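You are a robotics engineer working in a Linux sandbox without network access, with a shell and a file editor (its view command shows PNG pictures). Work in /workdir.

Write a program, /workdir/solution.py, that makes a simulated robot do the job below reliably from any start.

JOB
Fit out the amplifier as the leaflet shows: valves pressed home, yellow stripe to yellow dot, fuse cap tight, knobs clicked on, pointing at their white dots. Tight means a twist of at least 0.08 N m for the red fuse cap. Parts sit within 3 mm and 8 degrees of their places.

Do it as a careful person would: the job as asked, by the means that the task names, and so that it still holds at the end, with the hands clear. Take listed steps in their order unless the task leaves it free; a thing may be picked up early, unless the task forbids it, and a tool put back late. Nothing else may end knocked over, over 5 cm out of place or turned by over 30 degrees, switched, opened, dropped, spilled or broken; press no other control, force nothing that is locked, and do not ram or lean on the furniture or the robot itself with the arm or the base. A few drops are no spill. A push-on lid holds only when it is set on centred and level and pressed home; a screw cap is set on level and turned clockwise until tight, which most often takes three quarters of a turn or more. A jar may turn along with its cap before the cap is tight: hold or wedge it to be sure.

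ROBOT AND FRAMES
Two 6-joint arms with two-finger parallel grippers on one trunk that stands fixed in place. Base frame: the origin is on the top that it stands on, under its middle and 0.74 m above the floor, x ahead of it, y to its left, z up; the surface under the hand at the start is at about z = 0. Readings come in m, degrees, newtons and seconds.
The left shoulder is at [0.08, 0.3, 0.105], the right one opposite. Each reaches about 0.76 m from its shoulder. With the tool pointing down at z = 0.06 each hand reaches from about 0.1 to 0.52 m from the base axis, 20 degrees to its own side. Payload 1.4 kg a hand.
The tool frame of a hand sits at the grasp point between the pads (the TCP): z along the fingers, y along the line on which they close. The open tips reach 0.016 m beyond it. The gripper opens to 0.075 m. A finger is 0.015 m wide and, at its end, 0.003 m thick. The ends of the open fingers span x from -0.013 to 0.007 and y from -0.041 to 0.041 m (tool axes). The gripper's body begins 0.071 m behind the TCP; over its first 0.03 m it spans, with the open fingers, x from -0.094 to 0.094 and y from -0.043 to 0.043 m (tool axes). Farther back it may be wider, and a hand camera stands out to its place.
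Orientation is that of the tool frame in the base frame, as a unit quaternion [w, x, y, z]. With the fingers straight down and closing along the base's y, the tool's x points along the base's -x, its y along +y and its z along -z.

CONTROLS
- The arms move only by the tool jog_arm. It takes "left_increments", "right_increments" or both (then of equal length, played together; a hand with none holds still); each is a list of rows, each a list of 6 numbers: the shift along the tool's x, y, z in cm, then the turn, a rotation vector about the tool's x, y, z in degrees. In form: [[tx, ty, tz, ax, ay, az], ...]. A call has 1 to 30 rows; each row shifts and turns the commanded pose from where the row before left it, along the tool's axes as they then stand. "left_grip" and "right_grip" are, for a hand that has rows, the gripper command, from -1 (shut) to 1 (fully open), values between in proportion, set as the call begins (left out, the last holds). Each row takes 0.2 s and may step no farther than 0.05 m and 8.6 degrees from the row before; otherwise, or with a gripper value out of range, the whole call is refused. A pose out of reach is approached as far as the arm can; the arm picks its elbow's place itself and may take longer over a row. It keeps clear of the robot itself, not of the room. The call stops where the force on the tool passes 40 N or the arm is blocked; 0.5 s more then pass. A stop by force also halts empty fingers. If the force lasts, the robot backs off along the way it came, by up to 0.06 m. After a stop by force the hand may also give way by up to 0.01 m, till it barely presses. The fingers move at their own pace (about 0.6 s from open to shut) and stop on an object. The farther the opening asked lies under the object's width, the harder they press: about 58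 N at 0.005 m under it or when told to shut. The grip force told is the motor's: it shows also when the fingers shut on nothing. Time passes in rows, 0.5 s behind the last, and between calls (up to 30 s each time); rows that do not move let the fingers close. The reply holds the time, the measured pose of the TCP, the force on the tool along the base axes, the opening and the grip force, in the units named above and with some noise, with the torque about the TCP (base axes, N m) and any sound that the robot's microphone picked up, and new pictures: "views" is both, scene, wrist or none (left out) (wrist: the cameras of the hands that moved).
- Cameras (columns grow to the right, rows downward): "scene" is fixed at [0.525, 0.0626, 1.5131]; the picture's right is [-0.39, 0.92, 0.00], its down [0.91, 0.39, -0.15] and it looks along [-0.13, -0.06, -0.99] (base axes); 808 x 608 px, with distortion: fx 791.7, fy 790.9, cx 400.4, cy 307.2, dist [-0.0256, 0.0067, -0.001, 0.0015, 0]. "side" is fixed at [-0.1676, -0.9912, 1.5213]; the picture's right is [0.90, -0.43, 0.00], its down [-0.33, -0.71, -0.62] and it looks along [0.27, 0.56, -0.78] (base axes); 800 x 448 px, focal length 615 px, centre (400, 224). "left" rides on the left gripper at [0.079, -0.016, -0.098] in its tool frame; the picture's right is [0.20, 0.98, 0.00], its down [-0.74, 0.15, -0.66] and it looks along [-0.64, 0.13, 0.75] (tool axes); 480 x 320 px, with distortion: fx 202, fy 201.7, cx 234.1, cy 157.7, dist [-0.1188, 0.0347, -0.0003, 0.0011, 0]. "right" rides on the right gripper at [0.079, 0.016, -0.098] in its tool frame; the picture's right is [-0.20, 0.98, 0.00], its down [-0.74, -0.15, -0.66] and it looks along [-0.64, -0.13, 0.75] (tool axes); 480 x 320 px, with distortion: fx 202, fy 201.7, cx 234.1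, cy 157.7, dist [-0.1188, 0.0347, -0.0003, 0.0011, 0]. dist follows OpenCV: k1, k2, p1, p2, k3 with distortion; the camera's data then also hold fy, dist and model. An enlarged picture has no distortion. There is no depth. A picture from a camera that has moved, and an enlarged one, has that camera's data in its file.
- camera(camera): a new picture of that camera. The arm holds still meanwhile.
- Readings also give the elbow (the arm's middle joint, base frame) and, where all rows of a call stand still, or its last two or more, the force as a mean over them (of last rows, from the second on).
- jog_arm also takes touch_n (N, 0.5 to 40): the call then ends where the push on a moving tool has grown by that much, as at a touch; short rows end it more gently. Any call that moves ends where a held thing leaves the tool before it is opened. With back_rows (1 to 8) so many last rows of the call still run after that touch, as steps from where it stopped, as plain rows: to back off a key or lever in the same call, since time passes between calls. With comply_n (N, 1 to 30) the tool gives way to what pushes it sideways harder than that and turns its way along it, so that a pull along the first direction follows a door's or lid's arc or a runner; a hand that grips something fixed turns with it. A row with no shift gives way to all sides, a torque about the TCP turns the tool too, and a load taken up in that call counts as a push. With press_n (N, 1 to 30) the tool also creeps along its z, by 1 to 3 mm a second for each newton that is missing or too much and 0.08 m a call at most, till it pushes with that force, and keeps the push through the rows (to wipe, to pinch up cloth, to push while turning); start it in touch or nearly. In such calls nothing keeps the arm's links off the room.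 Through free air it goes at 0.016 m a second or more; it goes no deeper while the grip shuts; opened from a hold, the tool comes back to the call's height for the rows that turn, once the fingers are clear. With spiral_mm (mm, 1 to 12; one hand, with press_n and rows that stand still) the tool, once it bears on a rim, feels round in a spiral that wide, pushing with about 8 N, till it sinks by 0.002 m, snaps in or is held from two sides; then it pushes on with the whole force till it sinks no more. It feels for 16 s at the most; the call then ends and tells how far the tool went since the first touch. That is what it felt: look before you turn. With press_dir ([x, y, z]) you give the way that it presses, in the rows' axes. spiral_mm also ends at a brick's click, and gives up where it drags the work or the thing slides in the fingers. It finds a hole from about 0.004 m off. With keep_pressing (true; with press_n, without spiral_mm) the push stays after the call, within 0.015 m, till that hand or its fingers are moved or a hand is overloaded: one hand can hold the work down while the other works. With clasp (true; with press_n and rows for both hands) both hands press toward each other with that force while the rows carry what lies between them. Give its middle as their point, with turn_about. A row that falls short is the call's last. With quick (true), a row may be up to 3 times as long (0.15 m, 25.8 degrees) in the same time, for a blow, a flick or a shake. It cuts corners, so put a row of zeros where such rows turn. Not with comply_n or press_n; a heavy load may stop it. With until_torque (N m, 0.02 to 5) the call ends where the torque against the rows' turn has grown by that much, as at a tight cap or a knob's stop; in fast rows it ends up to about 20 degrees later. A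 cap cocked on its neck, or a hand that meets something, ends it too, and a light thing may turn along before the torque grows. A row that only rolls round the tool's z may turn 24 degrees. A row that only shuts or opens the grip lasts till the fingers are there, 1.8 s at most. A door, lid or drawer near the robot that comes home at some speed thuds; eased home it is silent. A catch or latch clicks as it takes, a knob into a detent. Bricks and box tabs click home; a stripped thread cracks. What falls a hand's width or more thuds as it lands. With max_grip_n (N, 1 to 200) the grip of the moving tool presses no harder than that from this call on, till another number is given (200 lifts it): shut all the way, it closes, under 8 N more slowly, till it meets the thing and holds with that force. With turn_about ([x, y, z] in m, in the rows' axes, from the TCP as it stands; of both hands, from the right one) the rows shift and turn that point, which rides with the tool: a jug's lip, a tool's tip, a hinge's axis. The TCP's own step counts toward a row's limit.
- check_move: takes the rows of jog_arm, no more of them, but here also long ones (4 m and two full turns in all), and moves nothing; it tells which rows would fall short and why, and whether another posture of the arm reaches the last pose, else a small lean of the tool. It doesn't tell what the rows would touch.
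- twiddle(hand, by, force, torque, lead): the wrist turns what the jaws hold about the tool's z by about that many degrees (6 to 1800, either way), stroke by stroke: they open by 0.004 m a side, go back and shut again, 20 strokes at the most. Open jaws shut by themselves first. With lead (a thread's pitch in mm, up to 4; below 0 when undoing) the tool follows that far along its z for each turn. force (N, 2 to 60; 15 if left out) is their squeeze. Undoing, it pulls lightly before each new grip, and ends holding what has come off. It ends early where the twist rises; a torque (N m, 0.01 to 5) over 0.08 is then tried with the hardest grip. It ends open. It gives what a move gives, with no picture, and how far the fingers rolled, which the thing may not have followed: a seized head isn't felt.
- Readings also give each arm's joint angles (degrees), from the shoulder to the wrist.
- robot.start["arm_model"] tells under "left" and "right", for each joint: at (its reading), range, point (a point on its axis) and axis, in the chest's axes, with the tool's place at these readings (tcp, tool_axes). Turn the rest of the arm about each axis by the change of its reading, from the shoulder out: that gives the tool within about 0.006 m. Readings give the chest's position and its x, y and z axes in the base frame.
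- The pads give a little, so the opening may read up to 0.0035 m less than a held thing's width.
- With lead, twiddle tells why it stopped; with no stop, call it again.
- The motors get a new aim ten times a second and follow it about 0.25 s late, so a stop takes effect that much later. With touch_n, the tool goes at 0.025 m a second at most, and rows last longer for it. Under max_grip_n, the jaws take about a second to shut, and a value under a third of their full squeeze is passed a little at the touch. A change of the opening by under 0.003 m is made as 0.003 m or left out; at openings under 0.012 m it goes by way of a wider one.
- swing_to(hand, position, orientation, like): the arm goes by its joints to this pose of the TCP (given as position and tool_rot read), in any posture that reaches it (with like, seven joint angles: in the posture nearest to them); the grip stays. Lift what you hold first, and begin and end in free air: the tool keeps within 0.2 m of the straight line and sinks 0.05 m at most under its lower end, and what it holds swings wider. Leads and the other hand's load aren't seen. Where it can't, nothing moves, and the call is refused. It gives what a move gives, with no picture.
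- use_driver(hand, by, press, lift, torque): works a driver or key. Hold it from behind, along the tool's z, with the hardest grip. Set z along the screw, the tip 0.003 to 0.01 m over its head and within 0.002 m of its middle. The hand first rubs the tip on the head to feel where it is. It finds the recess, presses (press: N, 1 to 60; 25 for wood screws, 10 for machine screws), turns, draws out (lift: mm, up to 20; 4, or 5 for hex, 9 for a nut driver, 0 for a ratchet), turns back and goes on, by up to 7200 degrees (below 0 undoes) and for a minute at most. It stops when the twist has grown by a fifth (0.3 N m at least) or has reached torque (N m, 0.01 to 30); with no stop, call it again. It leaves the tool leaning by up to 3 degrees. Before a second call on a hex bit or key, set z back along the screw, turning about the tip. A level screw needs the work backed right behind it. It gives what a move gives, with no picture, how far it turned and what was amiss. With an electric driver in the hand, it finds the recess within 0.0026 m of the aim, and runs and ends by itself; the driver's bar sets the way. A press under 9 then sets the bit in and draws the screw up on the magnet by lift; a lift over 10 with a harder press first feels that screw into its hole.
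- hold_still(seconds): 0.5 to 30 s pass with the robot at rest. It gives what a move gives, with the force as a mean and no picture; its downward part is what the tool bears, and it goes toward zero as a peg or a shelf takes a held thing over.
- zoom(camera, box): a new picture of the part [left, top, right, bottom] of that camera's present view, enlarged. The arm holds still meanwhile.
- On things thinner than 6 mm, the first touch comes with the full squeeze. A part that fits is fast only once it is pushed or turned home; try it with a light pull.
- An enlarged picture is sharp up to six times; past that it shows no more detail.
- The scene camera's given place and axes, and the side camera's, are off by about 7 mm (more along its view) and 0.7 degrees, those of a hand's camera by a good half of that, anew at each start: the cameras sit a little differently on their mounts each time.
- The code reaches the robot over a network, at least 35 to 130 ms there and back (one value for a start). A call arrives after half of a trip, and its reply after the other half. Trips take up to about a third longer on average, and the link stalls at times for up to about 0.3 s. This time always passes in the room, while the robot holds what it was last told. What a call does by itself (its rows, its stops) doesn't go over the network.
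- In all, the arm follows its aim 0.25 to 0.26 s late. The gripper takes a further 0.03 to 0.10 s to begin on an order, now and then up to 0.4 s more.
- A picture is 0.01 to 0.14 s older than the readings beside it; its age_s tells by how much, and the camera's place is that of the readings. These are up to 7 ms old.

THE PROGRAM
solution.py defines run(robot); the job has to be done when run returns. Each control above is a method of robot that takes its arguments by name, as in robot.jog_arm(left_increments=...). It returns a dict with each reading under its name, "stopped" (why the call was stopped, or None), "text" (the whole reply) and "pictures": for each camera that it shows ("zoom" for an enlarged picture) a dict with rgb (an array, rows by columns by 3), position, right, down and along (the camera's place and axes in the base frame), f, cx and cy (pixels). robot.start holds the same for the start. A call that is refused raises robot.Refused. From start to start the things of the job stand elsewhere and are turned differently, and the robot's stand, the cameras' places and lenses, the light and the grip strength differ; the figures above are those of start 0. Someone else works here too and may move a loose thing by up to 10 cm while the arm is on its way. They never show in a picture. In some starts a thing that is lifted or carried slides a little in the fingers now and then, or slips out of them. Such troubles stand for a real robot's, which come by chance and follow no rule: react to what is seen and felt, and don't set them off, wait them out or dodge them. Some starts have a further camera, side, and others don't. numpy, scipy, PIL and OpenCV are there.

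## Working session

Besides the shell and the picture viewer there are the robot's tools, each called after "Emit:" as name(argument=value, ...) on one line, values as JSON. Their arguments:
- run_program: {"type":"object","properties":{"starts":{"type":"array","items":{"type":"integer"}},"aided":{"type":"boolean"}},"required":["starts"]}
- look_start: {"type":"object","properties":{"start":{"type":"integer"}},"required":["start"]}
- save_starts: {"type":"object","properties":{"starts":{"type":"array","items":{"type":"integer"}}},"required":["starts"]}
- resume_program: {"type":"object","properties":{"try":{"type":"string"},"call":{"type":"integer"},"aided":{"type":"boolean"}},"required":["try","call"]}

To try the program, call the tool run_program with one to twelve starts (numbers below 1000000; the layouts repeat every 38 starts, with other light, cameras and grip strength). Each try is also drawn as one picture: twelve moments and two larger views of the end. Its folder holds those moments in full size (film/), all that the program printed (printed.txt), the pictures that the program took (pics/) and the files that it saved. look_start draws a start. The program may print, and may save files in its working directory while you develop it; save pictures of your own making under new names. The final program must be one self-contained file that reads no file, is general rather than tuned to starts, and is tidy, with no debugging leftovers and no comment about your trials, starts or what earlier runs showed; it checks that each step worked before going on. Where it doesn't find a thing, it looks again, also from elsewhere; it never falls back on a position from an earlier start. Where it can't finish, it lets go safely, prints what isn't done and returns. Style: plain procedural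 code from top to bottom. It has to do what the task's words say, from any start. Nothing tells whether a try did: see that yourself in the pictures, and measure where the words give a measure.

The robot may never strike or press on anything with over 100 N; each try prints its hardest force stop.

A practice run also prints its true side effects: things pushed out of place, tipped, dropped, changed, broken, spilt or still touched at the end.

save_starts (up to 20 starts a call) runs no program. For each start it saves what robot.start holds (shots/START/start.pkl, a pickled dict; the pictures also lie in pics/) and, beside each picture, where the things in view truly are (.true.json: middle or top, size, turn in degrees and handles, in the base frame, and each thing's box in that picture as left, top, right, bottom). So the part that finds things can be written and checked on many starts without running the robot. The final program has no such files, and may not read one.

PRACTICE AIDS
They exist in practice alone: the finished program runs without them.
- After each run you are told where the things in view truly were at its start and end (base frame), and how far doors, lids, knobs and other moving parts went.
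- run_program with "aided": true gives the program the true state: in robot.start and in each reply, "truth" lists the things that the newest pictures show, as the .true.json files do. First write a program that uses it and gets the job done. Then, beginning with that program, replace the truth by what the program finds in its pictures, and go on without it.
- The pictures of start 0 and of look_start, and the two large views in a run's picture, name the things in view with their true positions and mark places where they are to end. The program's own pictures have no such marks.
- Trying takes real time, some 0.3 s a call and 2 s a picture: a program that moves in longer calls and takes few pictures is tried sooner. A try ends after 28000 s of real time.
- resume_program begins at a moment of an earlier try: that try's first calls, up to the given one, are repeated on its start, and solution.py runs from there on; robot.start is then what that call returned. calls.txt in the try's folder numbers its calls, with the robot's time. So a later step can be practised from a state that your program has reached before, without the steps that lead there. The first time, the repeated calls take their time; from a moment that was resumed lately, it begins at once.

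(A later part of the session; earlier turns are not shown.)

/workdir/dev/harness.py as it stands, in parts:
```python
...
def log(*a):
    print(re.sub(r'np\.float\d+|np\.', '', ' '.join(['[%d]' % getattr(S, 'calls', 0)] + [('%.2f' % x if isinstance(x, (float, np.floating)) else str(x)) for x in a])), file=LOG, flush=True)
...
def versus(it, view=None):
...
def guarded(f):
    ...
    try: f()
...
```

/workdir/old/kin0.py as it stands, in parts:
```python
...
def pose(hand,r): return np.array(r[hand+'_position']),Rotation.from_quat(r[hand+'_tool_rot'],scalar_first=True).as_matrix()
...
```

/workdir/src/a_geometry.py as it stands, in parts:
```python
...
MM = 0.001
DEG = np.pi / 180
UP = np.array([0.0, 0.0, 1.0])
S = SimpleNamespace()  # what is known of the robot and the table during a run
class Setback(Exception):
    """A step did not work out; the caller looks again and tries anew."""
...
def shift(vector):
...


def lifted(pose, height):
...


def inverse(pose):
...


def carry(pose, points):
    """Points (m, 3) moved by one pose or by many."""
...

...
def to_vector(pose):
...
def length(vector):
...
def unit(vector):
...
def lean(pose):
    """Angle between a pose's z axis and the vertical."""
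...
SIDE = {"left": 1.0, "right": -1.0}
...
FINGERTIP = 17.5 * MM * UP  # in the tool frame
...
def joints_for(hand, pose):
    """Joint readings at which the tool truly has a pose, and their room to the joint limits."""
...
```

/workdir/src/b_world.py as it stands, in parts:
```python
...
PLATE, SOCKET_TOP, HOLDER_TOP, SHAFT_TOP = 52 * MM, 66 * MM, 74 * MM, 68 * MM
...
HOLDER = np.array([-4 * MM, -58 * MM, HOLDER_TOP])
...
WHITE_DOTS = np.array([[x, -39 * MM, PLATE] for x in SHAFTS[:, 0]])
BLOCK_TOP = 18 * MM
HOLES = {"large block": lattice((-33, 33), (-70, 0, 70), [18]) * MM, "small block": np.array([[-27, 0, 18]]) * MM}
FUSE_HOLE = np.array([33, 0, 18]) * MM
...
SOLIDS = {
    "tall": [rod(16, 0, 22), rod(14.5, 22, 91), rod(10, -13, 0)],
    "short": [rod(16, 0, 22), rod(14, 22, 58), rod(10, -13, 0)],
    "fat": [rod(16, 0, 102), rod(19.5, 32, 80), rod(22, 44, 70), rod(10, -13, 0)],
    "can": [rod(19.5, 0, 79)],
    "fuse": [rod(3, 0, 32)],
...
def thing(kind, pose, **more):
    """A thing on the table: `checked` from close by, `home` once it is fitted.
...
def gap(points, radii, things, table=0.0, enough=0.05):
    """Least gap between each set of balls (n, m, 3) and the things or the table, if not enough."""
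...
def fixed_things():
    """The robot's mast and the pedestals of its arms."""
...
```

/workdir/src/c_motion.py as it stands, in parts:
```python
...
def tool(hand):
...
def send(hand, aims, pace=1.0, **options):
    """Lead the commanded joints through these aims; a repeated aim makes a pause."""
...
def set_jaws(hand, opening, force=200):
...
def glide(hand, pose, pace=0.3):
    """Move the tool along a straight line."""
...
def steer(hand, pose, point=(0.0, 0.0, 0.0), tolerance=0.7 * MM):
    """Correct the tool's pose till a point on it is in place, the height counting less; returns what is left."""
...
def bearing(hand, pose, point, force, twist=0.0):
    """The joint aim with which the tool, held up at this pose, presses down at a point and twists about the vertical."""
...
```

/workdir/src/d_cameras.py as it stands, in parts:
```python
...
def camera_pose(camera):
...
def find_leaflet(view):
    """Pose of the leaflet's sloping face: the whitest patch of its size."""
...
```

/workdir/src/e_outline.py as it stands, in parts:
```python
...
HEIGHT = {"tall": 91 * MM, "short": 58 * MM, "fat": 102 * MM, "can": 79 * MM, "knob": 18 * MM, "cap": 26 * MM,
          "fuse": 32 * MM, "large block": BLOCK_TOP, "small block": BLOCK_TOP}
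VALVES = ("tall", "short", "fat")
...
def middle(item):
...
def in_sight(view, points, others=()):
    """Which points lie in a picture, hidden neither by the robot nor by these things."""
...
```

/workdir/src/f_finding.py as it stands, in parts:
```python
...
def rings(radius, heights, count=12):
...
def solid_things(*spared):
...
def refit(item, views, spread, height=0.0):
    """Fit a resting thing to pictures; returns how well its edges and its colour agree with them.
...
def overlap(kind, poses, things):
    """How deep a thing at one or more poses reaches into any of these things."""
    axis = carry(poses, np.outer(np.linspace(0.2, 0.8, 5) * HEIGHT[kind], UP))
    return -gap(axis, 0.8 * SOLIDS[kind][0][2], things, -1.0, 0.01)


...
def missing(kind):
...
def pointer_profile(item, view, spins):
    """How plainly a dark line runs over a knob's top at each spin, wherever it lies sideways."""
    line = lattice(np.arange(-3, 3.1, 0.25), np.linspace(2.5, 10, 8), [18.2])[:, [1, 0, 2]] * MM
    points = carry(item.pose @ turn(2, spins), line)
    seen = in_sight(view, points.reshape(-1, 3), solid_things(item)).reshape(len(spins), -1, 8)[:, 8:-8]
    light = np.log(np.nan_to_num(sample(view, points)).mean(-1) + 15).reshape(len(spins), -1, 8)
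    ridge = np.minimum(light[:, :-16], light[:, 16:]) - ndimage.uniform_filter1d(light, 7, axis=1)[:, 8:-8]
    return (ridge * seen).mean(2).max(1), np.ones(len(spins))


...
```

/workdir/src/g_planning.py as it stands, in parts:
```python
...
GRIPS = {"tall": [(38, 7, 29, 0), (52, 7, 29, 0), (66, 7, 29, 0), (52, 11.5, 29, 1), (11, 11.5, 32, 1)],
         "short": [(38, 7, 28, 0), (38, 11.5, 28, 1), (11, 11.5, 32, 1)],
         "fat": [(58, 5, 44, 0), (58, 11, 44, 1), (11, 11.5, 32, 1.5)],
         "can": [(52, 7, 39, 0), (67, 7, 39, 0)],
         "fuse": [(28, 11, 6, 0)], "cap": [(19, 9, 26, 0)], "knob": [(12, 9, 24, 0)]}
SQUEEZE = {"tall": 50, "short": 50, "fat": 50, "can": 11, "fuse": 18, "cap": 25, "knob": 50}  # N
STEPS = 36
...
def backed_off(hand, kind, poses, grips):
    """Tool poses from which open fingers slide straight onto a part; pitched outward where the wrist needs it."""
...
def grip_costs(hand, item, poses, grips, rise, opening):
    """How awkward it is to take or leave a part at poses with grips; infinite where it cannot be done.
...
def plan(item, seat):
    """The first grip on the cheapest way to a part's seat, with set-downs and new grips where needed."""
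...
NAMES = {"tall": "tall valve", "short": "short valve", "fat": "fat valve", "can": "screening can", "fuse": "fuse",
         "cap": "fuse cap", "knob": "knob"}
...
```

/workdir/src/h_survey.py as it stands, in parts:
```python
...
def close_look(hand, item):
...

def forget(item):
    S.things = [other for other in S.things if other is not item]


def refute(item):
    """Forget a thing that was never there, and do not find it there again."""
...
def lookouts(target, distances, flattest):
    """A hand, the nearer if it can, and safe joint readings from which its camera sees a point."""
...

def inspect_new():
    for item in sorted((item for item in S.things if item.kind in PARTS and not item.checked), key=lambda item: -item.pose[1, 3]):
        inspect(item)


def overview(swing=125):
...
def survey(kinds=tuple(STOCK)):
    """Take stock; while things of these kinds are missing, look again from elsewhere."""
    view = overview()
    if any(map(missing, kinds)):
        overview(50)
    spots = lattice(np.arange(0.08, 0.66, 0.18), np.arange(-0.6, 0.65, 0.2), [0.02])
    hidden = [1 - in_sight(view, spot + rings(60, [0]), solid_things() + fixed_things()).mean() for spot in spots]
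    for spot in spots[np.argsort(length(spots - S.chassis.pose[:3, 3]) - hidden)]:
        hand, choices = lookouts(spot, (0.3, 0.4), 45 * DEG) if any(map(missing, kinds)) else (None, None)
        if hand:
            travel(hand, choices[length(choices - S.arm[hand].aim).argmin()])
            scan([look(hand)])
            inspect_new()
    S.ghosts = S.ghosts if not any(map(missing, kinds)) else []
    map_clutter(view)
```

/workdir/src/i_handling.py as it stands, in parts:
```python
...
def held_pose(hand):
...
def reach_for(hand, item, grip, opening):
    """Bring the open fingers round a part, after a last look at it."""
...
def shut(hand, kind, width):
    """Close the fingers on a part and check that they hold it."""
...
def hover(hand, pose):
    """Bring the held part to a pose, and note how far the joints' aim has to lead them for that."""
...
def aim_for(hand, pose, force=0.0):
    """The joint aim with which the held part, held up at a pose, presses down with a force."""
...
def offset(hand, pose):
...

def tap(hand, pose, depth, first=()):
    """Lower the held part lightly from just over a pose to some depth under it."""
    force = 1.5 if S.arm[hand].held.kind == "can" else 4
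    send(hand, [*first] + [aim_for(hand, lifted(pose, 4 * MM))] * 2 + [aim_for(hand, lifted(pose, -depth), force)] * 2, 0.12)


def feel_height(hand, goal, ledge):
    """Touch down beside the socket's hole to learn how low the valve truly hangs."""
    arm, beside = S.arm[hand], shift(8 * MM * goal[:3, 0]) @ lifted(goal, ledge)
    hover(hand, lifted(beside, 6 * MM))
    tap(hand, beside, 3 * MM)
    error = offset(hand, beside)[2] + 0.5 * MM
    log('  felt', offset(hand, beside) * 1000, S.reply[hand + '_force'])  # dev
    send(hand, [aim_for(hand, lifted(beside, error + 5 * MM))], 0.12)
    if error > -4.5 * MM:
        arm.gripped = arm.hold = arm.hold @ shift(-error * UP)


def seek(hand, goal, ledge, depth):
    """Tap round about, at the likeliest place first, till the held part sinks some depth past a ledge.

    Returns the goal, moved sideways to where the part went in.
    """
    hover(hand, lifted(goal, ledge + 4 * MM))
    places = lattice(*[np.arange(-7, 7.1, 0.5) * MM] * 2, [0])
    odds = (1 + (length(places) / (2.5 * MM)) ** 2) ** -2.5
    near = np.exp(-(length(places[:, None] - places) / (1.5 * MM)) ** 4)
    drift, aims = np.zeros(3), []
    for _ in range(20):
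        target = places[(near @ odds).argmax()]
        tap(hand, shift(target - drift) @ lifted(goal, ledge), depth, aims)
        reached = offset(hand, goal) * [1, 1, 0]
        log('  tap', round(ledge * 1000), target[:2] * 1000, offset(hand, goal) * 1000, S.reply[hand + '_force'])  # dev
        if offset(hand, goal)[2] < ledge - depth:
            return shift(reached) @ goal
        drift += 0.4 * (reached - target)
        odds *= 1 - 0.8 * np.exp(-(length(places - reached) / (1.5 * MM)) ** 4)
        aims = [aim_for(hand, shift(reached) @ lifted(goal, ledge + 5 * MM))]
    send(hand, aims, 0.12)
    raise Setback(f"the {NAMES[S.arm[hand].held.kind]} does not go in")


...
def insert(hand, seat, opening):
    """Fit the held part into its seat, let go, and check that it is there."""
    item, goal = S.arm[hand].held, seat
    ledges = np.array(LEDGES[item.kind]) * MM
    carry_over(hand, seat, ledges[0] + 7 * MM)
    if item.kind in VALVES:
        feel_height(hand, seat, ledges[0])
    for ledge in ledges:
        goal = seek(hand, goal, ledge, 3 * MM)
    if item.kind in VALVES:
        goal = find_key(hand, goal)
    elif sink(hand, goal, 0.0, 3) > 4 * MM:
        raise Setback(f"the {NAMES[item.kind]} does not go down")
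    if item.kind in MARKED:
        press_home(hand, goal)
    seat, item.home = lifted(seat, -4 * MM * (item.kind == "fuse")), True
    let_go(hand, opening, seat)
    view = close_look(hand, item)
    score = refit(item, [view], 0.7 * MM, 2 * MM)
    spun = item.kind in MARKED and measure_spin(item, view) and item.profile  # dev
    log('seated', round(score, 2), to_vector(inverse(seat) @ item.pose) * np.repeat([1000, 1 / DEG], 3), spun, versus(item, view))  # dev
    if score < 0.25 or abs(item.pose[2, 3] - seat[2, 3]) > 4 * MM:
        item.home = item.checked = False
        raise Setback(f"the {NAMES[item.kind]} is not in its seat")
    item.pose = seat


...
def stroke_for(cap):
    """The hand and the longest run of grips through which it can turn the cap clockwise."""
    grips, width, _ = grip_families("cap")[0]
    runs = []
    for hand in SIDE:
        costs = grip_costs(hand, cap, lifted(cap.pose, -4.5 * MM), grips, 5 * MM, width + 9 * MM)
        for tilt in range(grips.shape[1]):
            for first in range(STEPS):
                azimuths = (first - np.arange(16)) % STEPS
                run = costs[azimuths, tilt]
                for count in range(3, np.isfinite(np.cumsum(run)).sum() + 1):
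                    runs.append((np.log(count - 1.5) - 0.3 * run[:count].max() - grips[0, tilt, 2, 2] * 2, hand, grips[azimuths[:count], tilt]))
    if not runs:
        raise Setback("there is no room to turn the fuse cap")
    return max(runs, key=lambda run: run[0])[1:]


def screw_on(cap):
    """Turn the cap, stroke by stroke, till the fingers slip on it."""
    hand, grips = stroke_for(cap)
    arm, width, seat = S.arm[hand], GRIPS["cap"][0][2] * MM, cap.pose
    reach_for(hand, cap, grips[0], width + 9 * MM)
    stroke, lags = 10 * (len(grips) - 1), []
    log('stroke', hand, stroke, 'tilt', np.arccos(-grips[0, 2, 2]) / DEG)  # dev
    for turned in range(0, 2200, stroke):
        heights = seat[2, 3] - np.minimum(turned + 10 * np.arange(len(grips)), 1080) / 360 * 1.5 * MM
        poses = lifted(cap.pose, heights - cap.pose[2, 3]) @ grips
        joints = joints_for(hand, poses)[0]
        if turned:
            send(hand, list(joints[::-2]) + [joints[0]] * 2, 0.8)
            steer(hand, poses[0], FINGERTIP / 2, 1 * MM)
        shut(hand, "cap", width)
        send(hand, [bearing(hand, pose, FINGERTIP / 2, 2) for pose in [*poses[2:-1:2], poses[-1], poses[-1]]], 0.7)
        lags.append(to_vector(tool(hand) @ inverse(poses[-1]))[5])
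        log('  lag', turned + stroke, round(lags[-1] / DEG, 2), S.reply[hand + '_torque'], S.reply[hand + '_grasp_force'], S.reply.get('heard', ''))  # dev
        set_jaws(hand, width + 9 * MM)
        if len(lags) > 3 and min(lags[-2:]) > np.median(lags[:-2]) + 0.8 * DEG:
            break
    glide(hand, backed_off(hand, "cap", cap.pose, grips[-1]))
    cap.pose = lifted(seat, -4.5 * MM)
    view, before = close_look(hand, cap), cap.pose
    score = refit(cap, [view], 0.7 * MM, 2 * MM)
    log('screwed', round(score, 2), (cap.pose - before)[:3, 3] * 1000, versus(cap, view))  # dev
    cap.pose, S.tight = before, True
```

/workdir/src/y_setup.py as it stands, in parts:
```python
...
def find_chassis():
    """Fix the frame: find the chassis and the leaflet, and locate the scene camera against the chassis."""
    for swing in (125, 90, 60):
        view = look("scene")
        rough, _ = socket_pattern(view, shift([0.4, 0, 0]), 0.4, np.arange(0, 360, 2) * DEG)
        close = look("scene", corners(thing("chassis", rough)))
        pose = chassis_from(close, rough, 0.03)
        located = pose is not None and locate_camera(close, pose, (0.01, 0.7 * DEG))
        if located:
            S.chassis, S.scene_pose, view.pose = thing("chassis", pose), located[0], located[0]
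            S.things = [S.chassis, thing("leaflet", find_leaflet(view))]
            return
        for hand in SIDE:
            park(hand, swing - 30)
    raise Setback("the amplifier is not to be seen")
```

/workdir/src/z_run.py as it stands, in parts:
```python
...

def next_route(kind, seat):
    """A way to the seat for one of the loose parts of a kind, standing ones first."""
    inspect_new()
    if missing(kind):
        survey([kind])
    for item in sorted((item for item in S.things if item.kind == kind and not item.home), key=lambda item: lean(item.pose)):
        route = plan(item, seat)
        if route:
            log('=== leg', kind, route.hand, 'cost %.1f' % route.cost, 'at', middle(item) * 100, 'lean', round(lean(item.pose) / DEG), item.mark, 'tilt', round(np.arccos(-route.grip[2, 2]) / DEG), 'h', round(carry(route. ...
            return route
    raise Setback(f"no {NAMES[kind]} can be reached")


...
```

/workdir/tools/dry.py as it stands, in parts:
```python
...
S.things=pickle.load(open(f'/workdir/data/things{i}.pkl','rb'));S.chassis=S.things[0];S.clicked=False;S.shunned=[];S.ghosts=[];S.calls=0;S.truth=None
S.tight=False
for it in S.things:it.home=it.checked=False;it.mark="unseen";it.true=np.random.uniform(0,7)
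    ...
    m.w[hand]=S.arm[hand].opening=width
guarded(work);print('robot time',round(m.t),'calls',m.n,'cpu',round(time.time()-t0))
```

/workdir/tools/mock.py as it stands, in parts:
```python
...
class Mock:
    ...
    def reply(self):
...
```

```bash
cd /workdir
python3 - <<'EOF'
p='/workdir/src/i_handling.py';s=open(p).read()
old=s[s.index('def tap('):s.index('def seek(')]
new='''def tap(hand, pose, depth, first=()):
    """Lower the held part lightly from just over a pose to some depth under it."""
    force = 1.5 if S.arm[hand].held.kind == "can" else 4
    steps = ((4 * MM, 0), (4 * MM, 0), (-depth / 2, 0), (-depth, force), (-depth, force))
    send(hand, [*first] + [aim_for(hand, lifted(pose, height), push) for height, push in steps], 0.12)


def feel_height(hand, goal, ledge):
    """Touch down beside the way in to learn how low the held part truly hangs.

    The picture of the hold leaves its depth in doubt, so most of an error lies along the line of sight.
    """
    arm = S.arm[hand]
    beside = shift(-(11 if arm.held.kind == "cap" else 8) * MM * S.chassis.pose[:3, 1]) @ lifted(goal, ledge)
    hover(hand, lifted(beside, 6 * MM))
    for lower in (0.0, 4 * MM):
        tap(hand, lifted(beside, -lower), 3 * MM)
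        error = offset(hand, beside)[2] + 0.5 * MM
        log('  felt', offset(hand, beside) * 1000, S.reply[hand + '_force'])  # dev
        if error > -4 * MM - lower:
            break
    else:
        raise Setback(f"the {NAMES[arm.held.kind]} does not touch down")
    ray = unit(held_pose(hand)[:3, 3] - camera_pose(hand)[:3, 3])
    change = -error * np.r_[ray[:2] * ray[2] / (ray[2] ** 2 + 0.3), 1]
    log('  change', change * 1000, round(ray[2], 2))  # dev
    send(hand, [aim_for(hand, lifted(beside, error + 5 * MM))], 0.12)
    arm.gripped = arm.hold = shift(change @ tool(hand)[:3, :3]) @ arm.hold
    arm.upward = np.arctan2(*tool(hand)[2, [0, 2]])


'''
s=s.replace(old,new)
s=s.replace('''    if item.kind in VALVES:
        feel_height(hand, seat, ledges[0])
    for ledge in ledges:
''','''    if item.kind not in ("can", "fuse"):
        feel_height(hand, seat, ledges[0])
    if item.kind == "cap":  # it passes the fuse with room to spare
        hover(hand, lifted(seat, ledges[0] + 4 * MM))
        ledges = ledges[1:]
    for ledge in ledges:
''')
old=s[s.index('def screw_on('):]
new='''def twist(hand, poses):
    """Turn the gripped cap through these tool poses; returns how far the hand lags and which torque it meets."""
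    try:
        send(hand, [bearing(hand, pose, FINGERTIP / 2, 2) for pose in [*poses, poses[-1]]], 0.7)
    except Setback:
        return np.array([np.pi, 0.0])
    log('  lag', round(to_vector(tool(hand) @ inverse(poses[-1]))[5] / DEG, 2), S.reply[hand + '_torque'], S.reply[hand + '_grasp_force'])  # dev
    return np.array([to_vector(tool(hand) @ inverse(poses[-1]))[5], S.reply[hand + "_torque"][2]])


def screw_on(cap):
    """Turn the cap, stroke by stroke, till it has stood against the fingers' twist in three grips running."""
    hand, grips = stroke_for(cap)
    width, seat = GRIPS["cap"][0][2] * MM, S.chassis.pose @ shift(HOLDER - 7 * MM * UP)
    reach_for(hand, cap, grips[0], width + 9 * MM)
    log('stroke', hand, 10 * (len(grips) - 1), 'tilt', np.arccos(-grips[0, 2, 2]) / DEG)  # dev
    place, turned, stands, readings = cap.pose, 0, 0, [np.zeros(2)] * 3
    while stands < 3 and turned < 1800:
        poses = lifted(place, seat[2, 3] - place[2, 3] - min((turned + 60) / 360 * LEAD, THREAD)) @ grips
        steer(hand, poses[0], FINGERTIP / 2, 1 * MM)
        shut(hand, "cap", width)
        for steps in np.array_split(np.arange(1, len(grips)), (len(grips) + 2) // 4):
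            readings.append(twist(hand, poses[steps]))
            stands = (stands + 1) * (readings[-1] - np.median(readings, 0) > [1 * DEG, 0.13]).any()
            turned += 10 * len(steps)
            if stands:
                break
        log('  turned', turned, stands)  # dev
        set_jaws(hand, width + 9 * MM)
        send(hand, joints_for(hand, poses[[*range(steps[-1], 0, -2), 0, 0]])[0], 0.8)
    glide(hand, backed_off(hand, "cap", place, grips[0]))
    cap.pose, view = lifted(place, seat[2, 3] - place[2, 3] - THREAD), close_look(hand, cap)
    score = refit(cap, [view], 0.7 * MM, 2 * MM)
    log('screwed', round(score, 2), (cap.pose - seat)[:3, 3] * 1000, versus(cap, view))  # dev
    if stands < 3 or cap.pose[2, 3] > seat[2, 3] - THREAD / 2:
        raise Setback("the fuse cap is not tight")
    S.tight = True
'''
s=s.replace(old,new)
open(p,'w').write(s)

p='/workdir/src/b_world.py';s=open(p).read()
s=s.replace("BLOCK_TOP = 18 * MM\n","LEAD, THREAD = 1.5 * MM, 4.5 * MM  # how far the fuse cap goes down in one turn, and in all\nBLOCK_TOP = 18 * MM\n")
open(p,'w').write(s)
p='/workdir/src/i_handling.py';s=open(p).read()
s=s.replace("costs = grip_costs(hand, cap, lifted(cap.pose, -4.5 * MM), grips, 5 * MM, width + 9 * MM)","costs = grip_costs(hand, cap, lowest_place, grips, THREAD, width + 9 * MM)")
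s=s.replace('''    runs = []
    for hand in SIDE:
''','''    lowest_place, runs = lifted(cap.pose, HOLDER_TOP - 7 * MM - THREAD - cap.pose[2, 3]), []
    for hand in SIDE:
''')
open(p,'w').write(s)

p='/workdir/src/f_finding.py';s=open(p).read()
s=s.replace('''    return (ridge * seen).mean(2).max(1), np.ones(len(spins))''','''    square = item.pose[:3, 2] @ unit(view.pose[:3, 3] - middle(item)) - 0.25
    return (ridge * seen).mean(2).max(1), np.full(len(spins), square)''')
s=s.replace('''"""How plainly a dark line runs over a knob's top at each spin, wherever it lies sideways."""''','''"""How plainly a dark line runs over a knob's top at each spin, and how squarely the top faces the camera."""''')
open(p,'w').write(s)
p='/workdir/src/g_planning.py';s=open(p).read()
s=s.replace('"cap": 25, "knob": 50}','"cap": 28, "knob": 50}')
open(p,'w').write(s)
EOF
grep -n "lookouts\|survey(" src/*.py
```

```text
src/h_survey.py:22:def lookouts(target, distances, flattest):
src/h_survey.py:38:    hand, choices = lookouts(middle(item), (0.2, 0.32), 65 * DEG)
src/h_survey.py:109:def survey(kinds=tuple(STOCK)):
src/h_survey.py:117:        hand, choices = lookouts(spot, (0.3, 0.4), 45 * DEG) if any(map(missing, kinds)) else (None, None)
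src/z_run.py:21:        survey([kind])
src/z_run.py:43:                survey([kind])
src/z_run.py:71:    survey()
```

```bash
cd /workdir; python3 - <<'EOF'
p='/workdir/src/i_handling.py';s=open(p).read()
s=s.replace("readings[-1] - np.median(readings, 0) > [1 * DEG, 0.13]","readings[-1] - np.percentile(readings, 35, 0) > [1 * DEG, 0.13]")
open(p,'w').write(s)
p='/workdir/src/f_finding.py';s=open(p).read()
s=s.replace('''    axis = carry(poses, np.outer(np.linspace(0.2, 0.8, 5) * HEIGHT[kind], UP))
    return -gap(axis, 0.8 * SOLIDS[kind][0][2], things, -1.0, 0.01)''','''    heights = np.linspace(0.2, 0.8, 5) * HEIGHT[kind]
    radii = np.minimum(0.8 * SOLIDS[kind][0][2], 0.8 * np.minimum(heights, heights[::-1]))
    return -gap(carry(poses, np.outer(heights, UP)), radii, things, -1.0, 0.01)''')
open(p,'w').write(s)
p='/workdir/src/h_survey.py';s=open(p).read()
s=s.replace("hand, choices = lookouts(middle(item), (0.2, 0.32), 65 * DEG)","hand, choices = lookouts(middle(item), (0.2, 0.32), (65 if item.kind in VALVES else 45) * DEG)")
s=s.replace('''    S.things = [other for other in S.things if other is not item]


def refute''','''    S.things, S.last_seen = [other for other in S.things if other is not item], item.pose[:3, 3]


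def refute''')
s=s.replace('''    forget(item)
    S.ghosts.append(item)''','''    S.things = [other for other in S.things if other is not item]
    S.ghosts.append(item)''')
s=s.replace('''    hidden = [1 - in_sight(view, spot + rings(60, [0]), solid_things() + fixed_things()).mean() for spot in spots]
    for spot in spots[np.argsort(length(spots - S.chassis.pose[:3, 3]) - hidden)]:
''','''    hidden = np.array([1 - in_sight(view, spot + rings(60, [0]), solid_things() + fixed_things()).mean() for spot in spots])
    for spot in [S.last_seen * [1, 1, 0.5], *spots[np.argsort(length(spots - S.last_seen) - 0.4 * hidden)]]:
''')
open(p,'w').write(s)
p='/workdir/src/y_setup.py';s=open(p).read()
s=s.replace('''            S.things = [S.chassis, thing("leaflet", find_leaflet(view))]
''','''            S.things, S.last_seen = [S.chassis, thing("leaflet", find_leaflet(view))], pose[:3, 3]
''')
open(p,'w').write(s)
p='/workdir/src/z_run.py';s=open(p).read()
old=s[s.index("    inspect_new()\n    if missing(kind):"):s.index("        route = plan(item, seat)")]
new='''    inspect_new()
    if not loose(kind):
        survey([kind])
    for item in sorted(loose(kind), key=lambda item: lean(item.pose)):
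'''
s=s.replace(old,new)
s=s.replace('''def next_route(''','''def loose(kind):
    return [item for item in S.things if item.kind == kind and not item.home]


def next_route(''')
open(p,'w').write(s)
EOF
sed -i 's/^S.tight=False/S.tight=False;S.last_seen=np.zeros(3)/' tools/dry.py
export OMP_NUM_THREADS=1; python3 tools/dry.py 38 | tail -3; grep -c . /tmp/dry/log.txt; grep "SETB\|GAVE" /tmp/dry/log.txt | sort | uniq -c | head; tools/build.sh full
```

```text
GAVE UP the tall valve does not touch down
robot time 402 calls 185 cpu 42
117
      1 [105] SETBACK the tall valve does not touch down
      1 [136] SETBACK the tall valve does not touch down
      1 [169] SETBACK the tall valve does not touch down
      1 [202] SETBACK the tall valve does not touch down
      1 [234] GAVE UP the tall valve does not touch down
      1 [234] SETBACK the tall valve does not touch down
2245 solution.py
```

```bash
cd /workdir; python3 - <<'EOF'
p='/workdir/tools/dry.py';s=open(p).read()
s=s.replace("guarded(work);","""tap0=tap
def tap(hand,pose,depth,first=()):
    tap0(hand,pose,depth,first)
    if sys._getframe(1).f_code.co_name=='feel_height':send(hand,[aim_for(hand,lifted(pose,-.001))])
twist0=twist;tw=[0]
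def twist(hand,poses):
    tw[0]+=10*len(poses);return twist0(hand,poses)+[0,.3*(tw[0]>1080)]
guarded(work);""")
open(p,'w').write(s)
EOF
export OMP_NUM_THREADS=1; python3 tools/dry.py 38 | tail -3; grep -c . /tmp/dry/log.txt; grep "SETB\|GAVE\|turned" /tmp/dry/log.txt | tail -5
```

```text
robot time 1101 calls 608 cpu 64
347
[606]   turned 980 0
[613]   turned 1050 0
[619]   turned 1090 1
[625]   turned 1130 2
[631]   turned 1170 3
```

Emit:
run_program(starts=[41,44], aided=true)

```text
start 41: the program ran to its end; ended at 2033 s after 1299 calls; force stops 0; side effects: none; picture: runs/033_start41/film.png
truly, at the start (base frame, m): amplifier chassis middle [0.29, 0.023, 0.052], turned 6.0 degrees; screening can middle [0.351, -0.24, 0.04], turned -87.0 degrees; screening can middle [0.175, -0.302, 0.04], turned 28.0 degrees; cartridge fuse middle [0.421, -0.327, 0.02], turned -99.0 degrees; tall valve middle [0.212, 0.362, 0.015], turned -125.0 degrees; tall valve middle [0.347, 0.204, 0.057], turned -92.0 degrees; tall valve middle [0.349, 0.367, 0.015], turned -73.0 degrees; tall valve middle [0.493, 0.374, 0.015], turned -76.0 degrees; fat valve middle [0.588, 0.23, 0.023], turned -3.0 degrees; short valve middle [0.278, 0.207, 0.041], turned -92.0 degrees; short valve middle [0.393, -0.159, 0.016], turned -180.0 degrees; red fuse cap middle [0.357, -0.323, 0.013], turned -102.0 degrees; cream knob middle [0.294, -0.247, 0.009], turned -74.0 degrees; cream knob middle [0.168, -0.187, 0.009], turned 169.0 degrees; cream knob middle [0.229, -0.236, 0.009], turned -81.0 degrees; small valve block middle [0.426, -0.295, 0.009], turned -99.0 degrees
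truly, at the end (base frame, m): amplifier chassis middle [0.29, 0.023, 0.052], turned 6.0 degrees; screening can middle [0.173, -0.048, 0.092], turned -50.0 degrees; screening can middle [0.236, -0.041, 0.092], turned 14.0 degrees; tall valve middle [0.339, 0.036, 0.105], turned 7.0 degrees; tall valve middle [0.166, 0.018, 0.105], turned 5.0 degrees; tall valve middle [0.281, 0.03, 0.105], turned 6.0 degrees; tall valve middle [0.224, 0.024, 0.105], turned 5.0 degrees; fat valve middle [0.407, 0.043, 0.11], turned 8.0 degrees; short valve middle [0.173, -0.048, 0.089], turned 7.0 degrees; short valve middle [0.237, -0.041, 0.089], turned 5.0 degrees; red fuse cap middle [0.292, -0.034, 0.076], turned -156.0 degrees; cream knob middle [0.34, -0.028, 0.065], turned 8.0 degrees; cream knob middle [0.422, -0.019, 0.065], turned 6.0 degrees; cream knob middle [0.381, -0.024, 0.065], turned 8.0 degrees; brass thumb nut middle [0.212, 0.67, 0.008], turned -90.0 degrees

start 44: the program ran to its end; ended at 2402 s after 1988 calls; force stops 0; side effects: none; picture: runs/033_start44/film.png
truly, at the start (base frame, m): amplifier chassis middle [0.385, -0.06, 0.052], turned -90.0 degrees; screening can middle [0.403, -0.465, 0.04], turned -57.0 degrees; screening can middle [0.162, -0.136, 0.04], turned -124.0 degrees; cartridge fuse middle [0.408, -0.375, 0.02], turned -67.0 degrees; tall valve middle [0.229, 0.31, 0.015], turned 74.0 degrees; tall valve middle [0.295, 0.158, 0.057], turned -84.0 degrees; tall valve middle [0.44, 0.335, 0.015], turned -168.0 degrees; tall valve middle [0.463, 0.248, 0.015], turned 88.0 degrees; fat valve middle [0.629, 0.087, 0.023], turned 19.0 degrees; short valve middle [0.225, 0.15, 0.041], turned -84.0 degrees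; short valve middle [0.482, -0.292, 0.016], turned -41.0 degrees; red fuse cap middle [0.312, -0.43, 0.013], turned -45.0 degrees; cream knob middle [0.222, -0.189, 0.009], turned -96.0 degrees; cream knob middle [0.296, -0.295, 0.009], turned -152.0 degrees; cream knob middle [0.162, -0.292, 0.009], turned 138.0 degrees; small valve block middle [0.395, -0.345, 0.009], turned -67.0 degrees
truly, at the end (base frame, m): amplifier chassis middle [0.385, -0.06, 0.052], turned -90.0 degrees; screening can middle [0.383, -0.503, 0.019], turned 26.0 degrees; screening can middle [0.328, 0.065, 0.092], turned -49.0 degrees; tall valve middle [0.394, -0.052, 0.105], turned -95.0 degrees; tall valve middle [0.393, 0.064, 0.105], turned -89.0 degrees; tall valve middle [0.393, 0.006, 0.105], turned -91.0 degrees; tall valve middle [0.392, -0.11, 0.105], turned -92.0 degrees; fat valve middle [0.393, -0.178, 0.111], turned -92.0 degrees; short valve middle [0.328, 0.064, 0.089], turned -91.0 degrees; short valve middle [0.328, 0.0, 0.089], turned -90.0 degrees; red fuse cap middle [0.312, -0.43, 0.013], turned -45.0 degrees; cream knob middle [0.222, -0.189, 0.009], turned -96.0 degrees; cream knob middle [0.296, -0.295, 0.009], turned -152.0 degrees; cream knob middle [0.162, -0.292, 0.009], turned 138.0 degrees; large valve block middle [0.291, 0.191, 0.009], turned -84.0 degrees; white f key middle [0.39, 0.416, 0.011], turned -90.0 degrees
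)) for v in np.r_[middle - half, middle + half]])
  File "solution.py", line 2192, in call
    if S.reply['t'] > LIMIT if hasattr(S, 'reply') else 0: raise RuntimeError('time limit')
                                                           ^^^^^^^^^^^^^^^^^^^^^^^^^^^^^^^^
RuntimeError: time limit
```

```bash
cd /workdir; cat > tools/brief.sh <<'EOF'
#!/bin/sh
# brief.sh <run folder> [from] [to]: one line per leg, plus anything unusual
python3 - "$@" <<'PY'
import sys,re
a=int(sys.argv[2]) if len(sys.argv)>2 else 0;b=int(sys.argv[3]) if len(sys.argv)>3 else 1e9
out=[];n=0;taps=0;last=None
for l in open(f'/workdir/runs/{sys.argv[1]}/log.txt'):
    m=re.match(r'\[(\d+)\] (.*)',l)
    if not m:
        if not l.startswith(' ') and l.strip(): out.append('\n'+l.strip()[:150])
        continue
    n=int(m[1]);t=re.sub(r' +',' ',re.sub(r'[()]','',m[2])).strip().replace('[ ','[').replace(' ]',']');w=t.split()
    if not a<=n<=b: continue
    if w[0]=='tap': taps+=1;continue
    if taps: out.append(f' T{taps}');taps=0
    if w[0]=='===': out.append(f'\n{n} {w[2]} {w[3][0]} c{w[5]} '+re.sub(r'.*lean (\d+) (\w)\w+ tilt (\d+) h (\S+) open \d+ t (\d+)',r'L\1\2 g\3/\4 t\5',t))
    elif w[0]=='reach': out.append(f' r{w[3][1:]}')
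    elif w[0]=='hold': out.append(f' h{w[1][1:]}'+(f'/{w[2][1:]}SLID' if 'SLID' in t else ''))
    elif w[0]=='put': out.append(' >'+re.sub(r'.* (\S+)\] lean (\d+) tilt (\d+)',r'z\1 L\2 g\3',t).replace('. ',' ').replace(' L0',''))
    elif w[0]=='felt': out.append(' f'+re.search(r'(\S+)\]',t)[1])
    elif w[0]=='sink': out.append(f' s{w[2]}'*(float(w[2])>=9)+'!'*('snap' in t))
    elif w[0]=='seated': out.append(f' OK{w[1][1:]} dz'+re.search(r'\[\S+ \S+ (\S+)',t)[1]+(' sp'+re.search(r'\[.*? (\S+)\]',t)[1] if 'spin' in t else ''))
    elif w[0]=='inspect': out.append(f' i:{w[1][:2]}{w[2]}'+re.search(r'\] \d?(\.\d+)',t)[1]+re.search(r'(exact|rough|unseen)',t)[1][0])
    elif w[0]=='scan':
        s=' scan:'+w[1][0]+'-'+','.join(re.findall(r"'(\w\w)",t))
        if out[-1]!=s and not(w[1]!='scene' and out[-1].startswith(' scan:') and out[-1][8:]==s[8:]): out.append(s)
    elif w[0]=='turned': out.append(f' {w[1]}' if w[2]!='0' else '')
    elif w[0]=='block': out.append(f' b{w[1][1:]}')
    elif w[0] in('spin','relaxed','change','resync','lag'): pass
    else: out.append(f'\n   {n} {t[:130]}')
print(''.join(out))
PY
EOF
chmod +x tools/brief.sh; tools/brief.sh 033_start41; tools/brief.sh 033_start44; grep -c resync runs/033_start4*/log.txt
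```

```text
runs/033_start41/log.txt:10
runs/033_start44/log.txt:44Traceback (most recent call last):
  File "<stdin>", line 23, in <module>
IndexError: list index out of range
Traceback (most recent call last):
  File "<stdin>", line 23, in <module>
IndexError: list index out of range
```

```bash
cd /workdir; sed -i "s/if out\[-1\]!=s and not/if not out or out[-1]!=s and not/" tools/brief.sh; tools/brief.sh 033_start41; tools/brief.sh 033_start44
```

```text
 scan:s- i:ta2.67e i:ta2.67e i:ta2.63e i:fa2.61u i:sh1.69e i:ta1.73e i:sh2.68e i:kn2.49e i:kn1.66e i:ca1.62u i:kn1.69e i:ca1.59u i:ca1.74u i:fu1.63u
145 tall l c0.2 L0e g0/52 t262 r.56 h.66 >z66 g1 h.66 f-0.4 T1 s9 s20 s25! OK.50 dz2. sp0.
180 tall l c7.6 L91e g56/55 t317 r.73 h.72 >z18 g56 h.69 b.24 T1 i:ta1.72r
209 tall l c3.0 L0r g0/38 t359 r.65 h.69 >z18 g1 h.72 b.60 T1 i:ta1.69e
234 tall l c0.0 L0e g0/38 t397 r.60 h.69 >z66 g2 h.69 f-0.6 T2 s9 s20 s25! OK.51 dz1.5 sp0.
274 tall l c8.3 L92e g56/14 t453
   276 SWING REFUSED it found no way there; nothing moved
   277 SETBACK the left arm stopped: row 21 row 21: the arm would meet the robot's body; short by 0.005 m and 2.0 degrees scan:s- i:ta2.62e
289 tall l c4.8 L92e g45/55 t478 r.61 h.55 >z18 g45 h.64 b.72 T1 i:ta1.68e
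322 tall l c0.0 L0e g0/38 t538 r.67 h.65 >z66 g1 h.68 f-0.4 T2 s9 s20 s25! OK.55 dz1.6 sp0.
362 tall l c6.5 L93e g67/54 t593 r.68
   368 SETBACK the left arm stopped: row 2 row 2: the arm would meet the robot's body; short by 0.005 m and 0.0 degrees scan:s- i:ta2.57e
381 tall l c8.4 L90e g45/55 t623 r.53
   394 SETBACK the left arm stopped: row 1 row 1: the arm would meet the robot's body; short by 0.004 m and 0.0 degrees
   401 gone tall 0.65 6.04 | err [-3. 3.2 -1.7] lean 90/92 scan:s- i:ta2.59e
416 tall l c8.6 L92e g90/11 t678 r.72 h.75 >z17.1 L92 g89 h.79 i:ta2.63e
445 tall l c5.0 L91e g45/55 t739 r.56 h.41 >z18 g45
   471 !! jog_arm stopped in row 1 left hand: the held thing left the tool; the commanded pose is now the measured one None
   472 SETBACK the left arm stopped: stopped in row 1 left hand: the held thing left the tool; the commanded pose is now the measured one
   473 LOST tall scan:s- i:ta2.69e
493 tall l c5.9 L91e g45/14 t793 r.73 h.67 >z18 g46 h.60 b.68 T1 i:ta1.63r
525 tall l c0.1 L0r g0/38 t839 r.64 h.74 >z66 g1 h.66 f-0.6 T1 s9 s20 s25! OK.54 dz1.2 sp0.
556 fat l c7.9 L97u g67/60 t882 r.67 h.67 >z18 g66 h.65 b.36 T1 i:fa4.54u
593 fat r c3.6 L0u g0/56 t947 r.49 h.47 >z18 g1 h.55 b.49 T1 i:fa2.56e
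622 fat r c0.5 L0e g20/56 t989 r.56 h.60 >z66 g19 h.61 f-1.2 T1 s9 s20 s25! OK.61 dz-0.4 sp0.
666 short l c0.9 L0e g10/38 t1052 r.69 h.74 >z66 g11 h.72 f-0.3 T20
   722 SETBACK the short valve does not go in scan:s- >z18 g10 h.74 b.32 T1
742 short l c1.6 L0e g20/38 t1198 r.72 h.73 >z66 g21 h.36 f-0.9 T2 s9 s20 s25! OK.18 dz0.7 sp0.
   775 SETBACK the short valve is not in its seat scan:s- i:sh1.72e
784 short r c1.3 L0e g32/38 t1269 r.72 h.73 >z66 g33
   802 !! jog_arm None pop h.74 f-0.2 T1 s9 s20 s25 s30! OK.74 dz0. sp-2.3
825 short r c8.9 L94e g90/11 t1332 r.68 h.72 >z19.2 L97 g91 h.71 i:sh2.68e
853 short r c5.0 L96e g56/41 t1379 r.71 h.64 >z18 g56 h.61 b.09
   869 SETBACK the small block is not where it was scan:s- >z18 g56 h.58 b.40 T1 i:sh1.68r
890 short r c2.1 L0r g20/38 t1444 r.68 h.70 >z66 g21 h.71 f-1.5 T3 s9 s20 s25! OK.74 dz0.3 sp-0.
926 can r c0.6 L0u g20/67 t1496 r.65 h.61 >z52 g20 h.76 T5 OK.73 dz-0.1
962 can r c2.1 L0u g20/52 t1542 r.65 h.53 >z52 g22 h.67 T6 OK.79 dz2.2
998 fuse r c1.0 L0u g0/32 t1593 r.64 h.37 >z56 g0 h.39 T1 OK.79 dz1.3
1026 cap r c0.0 L0u g0/21 t1624 r.75 h.76 >z67 g1 h.79 f0.6 T1 OK.79 dz0.7 r.77
   1067 stroke right 70 tilt 0.00 1090 1130 1170
   1196 screwed 0.75 [-0.4 0.8 -4.5] | err [-0.3 -0.3 -0.5] lean 0/0
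1196 knob r c1.4 L0e g0/14 t1887 r.65 h.66 >z56 g0 h.65 f-0.9 T1 s20 s25! OK.78 dz-0.1 sp1.2
1234 knob r c2.0 L0e g0/14 t1936 r.65 h.64 >z56 g0 h.67 f-0.8 T1 s20! OK.75 dz-0. sp0.8
1266 knob r c3.3 L0e g10/14 t1978 r.57 h.50 >z56 g10 h.59 f-0.9 T1 s20! OK.75 dz-0.9 sp-1.4
   1299 END t 2032.60 cpu 186.31 {'jog_arm': 1023, 1686, 'zoom': 261, 160, 'swing_to': 13, 7, 'hold_still': 1, 0}
 scan:s- i:ta2.66u i:ta2.62e i:ta2.67e i:ta1.64e i:sh1.64e i:fa3.56u i:ca1.71u i:kn1.67e i:sh2.58u i:kn1.69e i:kn1.66e i:fu1.65u i:ca1.73u i:ca1.24u scan:s-ca scan:l- i:ca1.27u scan:r- i:ca1.10u scan:r-ca scan:l- i:ca1.43u
199 tall l c0.1 L0e g10/38 t307 r.65 h.66 >z66 g8 h.63 f-0.4 T1 s9 s20 s25! OK.63 dz0.5 sp0.9
232 tall l c6.2 L91e g67/54 t352 r.67 h.78 >z18 g67 h.73 b.23 T1 i:ta1.66e
257 tall l c0.4 L0e g20/52 t391 r.68 h.65 >z66 g18 h.64 f-0.6 T1 s9 s20 s25! OK.67 dz0.5 sp-1.
301 tall l c7.3 L91u g67/54 t446 r.68 h.72 >z18 g67 h.69 b.24 T1 i:ta1.67u
327 tall l c0.6 L0u g20/52 t496 r.68 h.68 >z18 g18 h.67 b.26 T1 i:ta2.61e
364 tall l c0.4 L0e g20/38 t542 r.68 h.67 >z18 g17 h.68 b.25 T1
395 tall l c0.4 L0e g20/38 t578 r.60 h.67 >z66 g19 h.64 f-0.9 T2 s9 s20 s25! OK.66 dz1.5 sp-1.2
433 tall l c8.0 L94e g90/11 t633 r.69 h.70 >z17.1 L92 g88 h.67 i:ta2.68r
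462 tall r c4.8 L92r g56/55 t691 r.65 h.65 >z18 g52 h.65 b.25 T1 i:ta1.66e
491 tall r c0.1 L0e g10/38 t738 r.67 h.73 >z66 g10 h.74 f0.3 T1 s9 s20 s25! OK.60 dz2. sp-0.
525 fat l c6.7 L98u g148/60 t786 r.55 h.69 >z30.2 L98 g147 h.67 i:fa4.63u
569 fat r c4.0 L97u g56/57 t853 r.43 h.52 >z18 g59 h.48 b.20 T1 i:fa1.50e
599 fat r c0.1 L0e g10/56 t904 r.52 h.54 >z66 g9 h.55 f-0. T1 s9 s20 s25! OK.56 dz1.5 sp-2.
640 short l c0.1 L0e g0/38 t951 r.18
   645 SETBACK the short valve is not where it was
   650 gone short 0.14 0.89 | err [-15.5 -43.1 6.5] lean 0/96 spin -84
   650 gone can 0.06 4.27 | err [162.8 372.5 17.5] lean 0/0 scan:s-ca i:sh2.63e
655 short l c4.8 L94e g56/41 t980 r.71 h.74 >z18 g57 h.74 b.28 T1 i:sh1.67e
686 short l c0.1 L0e g0/38 t1023 r.66 h.66 >z66 g0 h.66 f-0.4 T1 s9 s20 s25! OK.61 dz2.4 sp-0.
721 short r c8.1 L98u g56/41 t1069 r.74 h.54 >z18 g57 h.54 b.31 T5 i:sh1.70e
762 short r c0.2 L0e g10/38 t1143 r.71 h.72 >z66 g10 h.76 f0.5 T1 s9 s20 s25! OK.72 dz0.1 sp-0.
802 can l c0.4 L0u g20/67 t1192 r.71 h.65 >z52 g20 h.72 T5 OK.71 dz-0.3
   838 gone small block 0.76 7.09 | no truth
   839 gone fuse 0.29 0.62 | err [-3.3 4.6 -0.] lean 0/0 scan:s- i:ca1.19u i:fu1.64u scan:s-ca scan:r- i:ca1.15u scan:r-ca scan:l- i:ca1.35u
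916 can l c0.5 L0u g20/52 t1309 r.28
   919 SETBACK the screening can is not where it was
   924 gone can 0.05 1.59 | err [-54.8 147. -34.5] lean 0/0 scan:s- i:ca1.11u scan:s-ca scan:r- i:ca1.25u scan:l- i:ca1.20u scan:r- i:ca1.09u scan:l-ca scan:l- i:ca1.14u scan:r- i:ca1.20u scan:r- i:ca1.05u scan:r-ca scan:r- i:ca1.10u scan:l- i:ca1.08u scan:l-ca scan:s-ca scan:r- i:ca1.20u scan:l- i:ca1.14u scan:r- i:ca1.21u scan:l- i:ca1.07u scan:r- i:ca1.25u scan:r- i:ca1.10u scan:l-ca scan:r- i:ca1.15u scan:l-ca scan:r- i:ca1.14u scan:r-ca
   1533 SETBACK no screening can can be reached scan:s-ca scan:l- i:ca1.11u scan:r-ca scan:l- i:ca1.42u
1582 can l c0.8 L0u g20/52 t1970 r.21
   1585 SETBACK the screening can is not where it was
   1589 gone can 0.14 5.05 | err [19.9 28.8 -0.5] lean 0/0 scan:s-ca scan:l- i:ca1.13u scan:l- i:ca1.14u scan:l- i:ca1.36u
1629 can l c1.4 L0u g32/67 t2040 r.26
   1635 SETBACK the screening can is not where it was
   1641 gone can 0.09 1.15 | err [31.1 -102.8 -0.5] lean 0/0 scan:s-ca scan:l- i:ca1.15u scan:r- i:ca1.17u scan:l- i:ca1.14u scan:r-ca scan:r- i:ca1.19u scan:l-ca scan:l- i:ca1.12u scan:r- i:ca1.14u scan:l- i:ca1.10u scan:l-ca scan:l- i:ca1.07u scan:l-ca scan:l- i:ca1.07u scan:r- i:ca1.21u scan:l-ca scan:s- i:ca1.30u scan:s-ca scan:r- i:ca1.20u scan:l- i:ca1.15u scan:r-ca
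   1989 Traceback most recent call last:
RuntimeError: time limit
   1989 END t 2401.50 cpu 351.17 {'jog_arm': 869, 1295, 'zoom': 1075, 431, 'swing_to': 44, 20}
```

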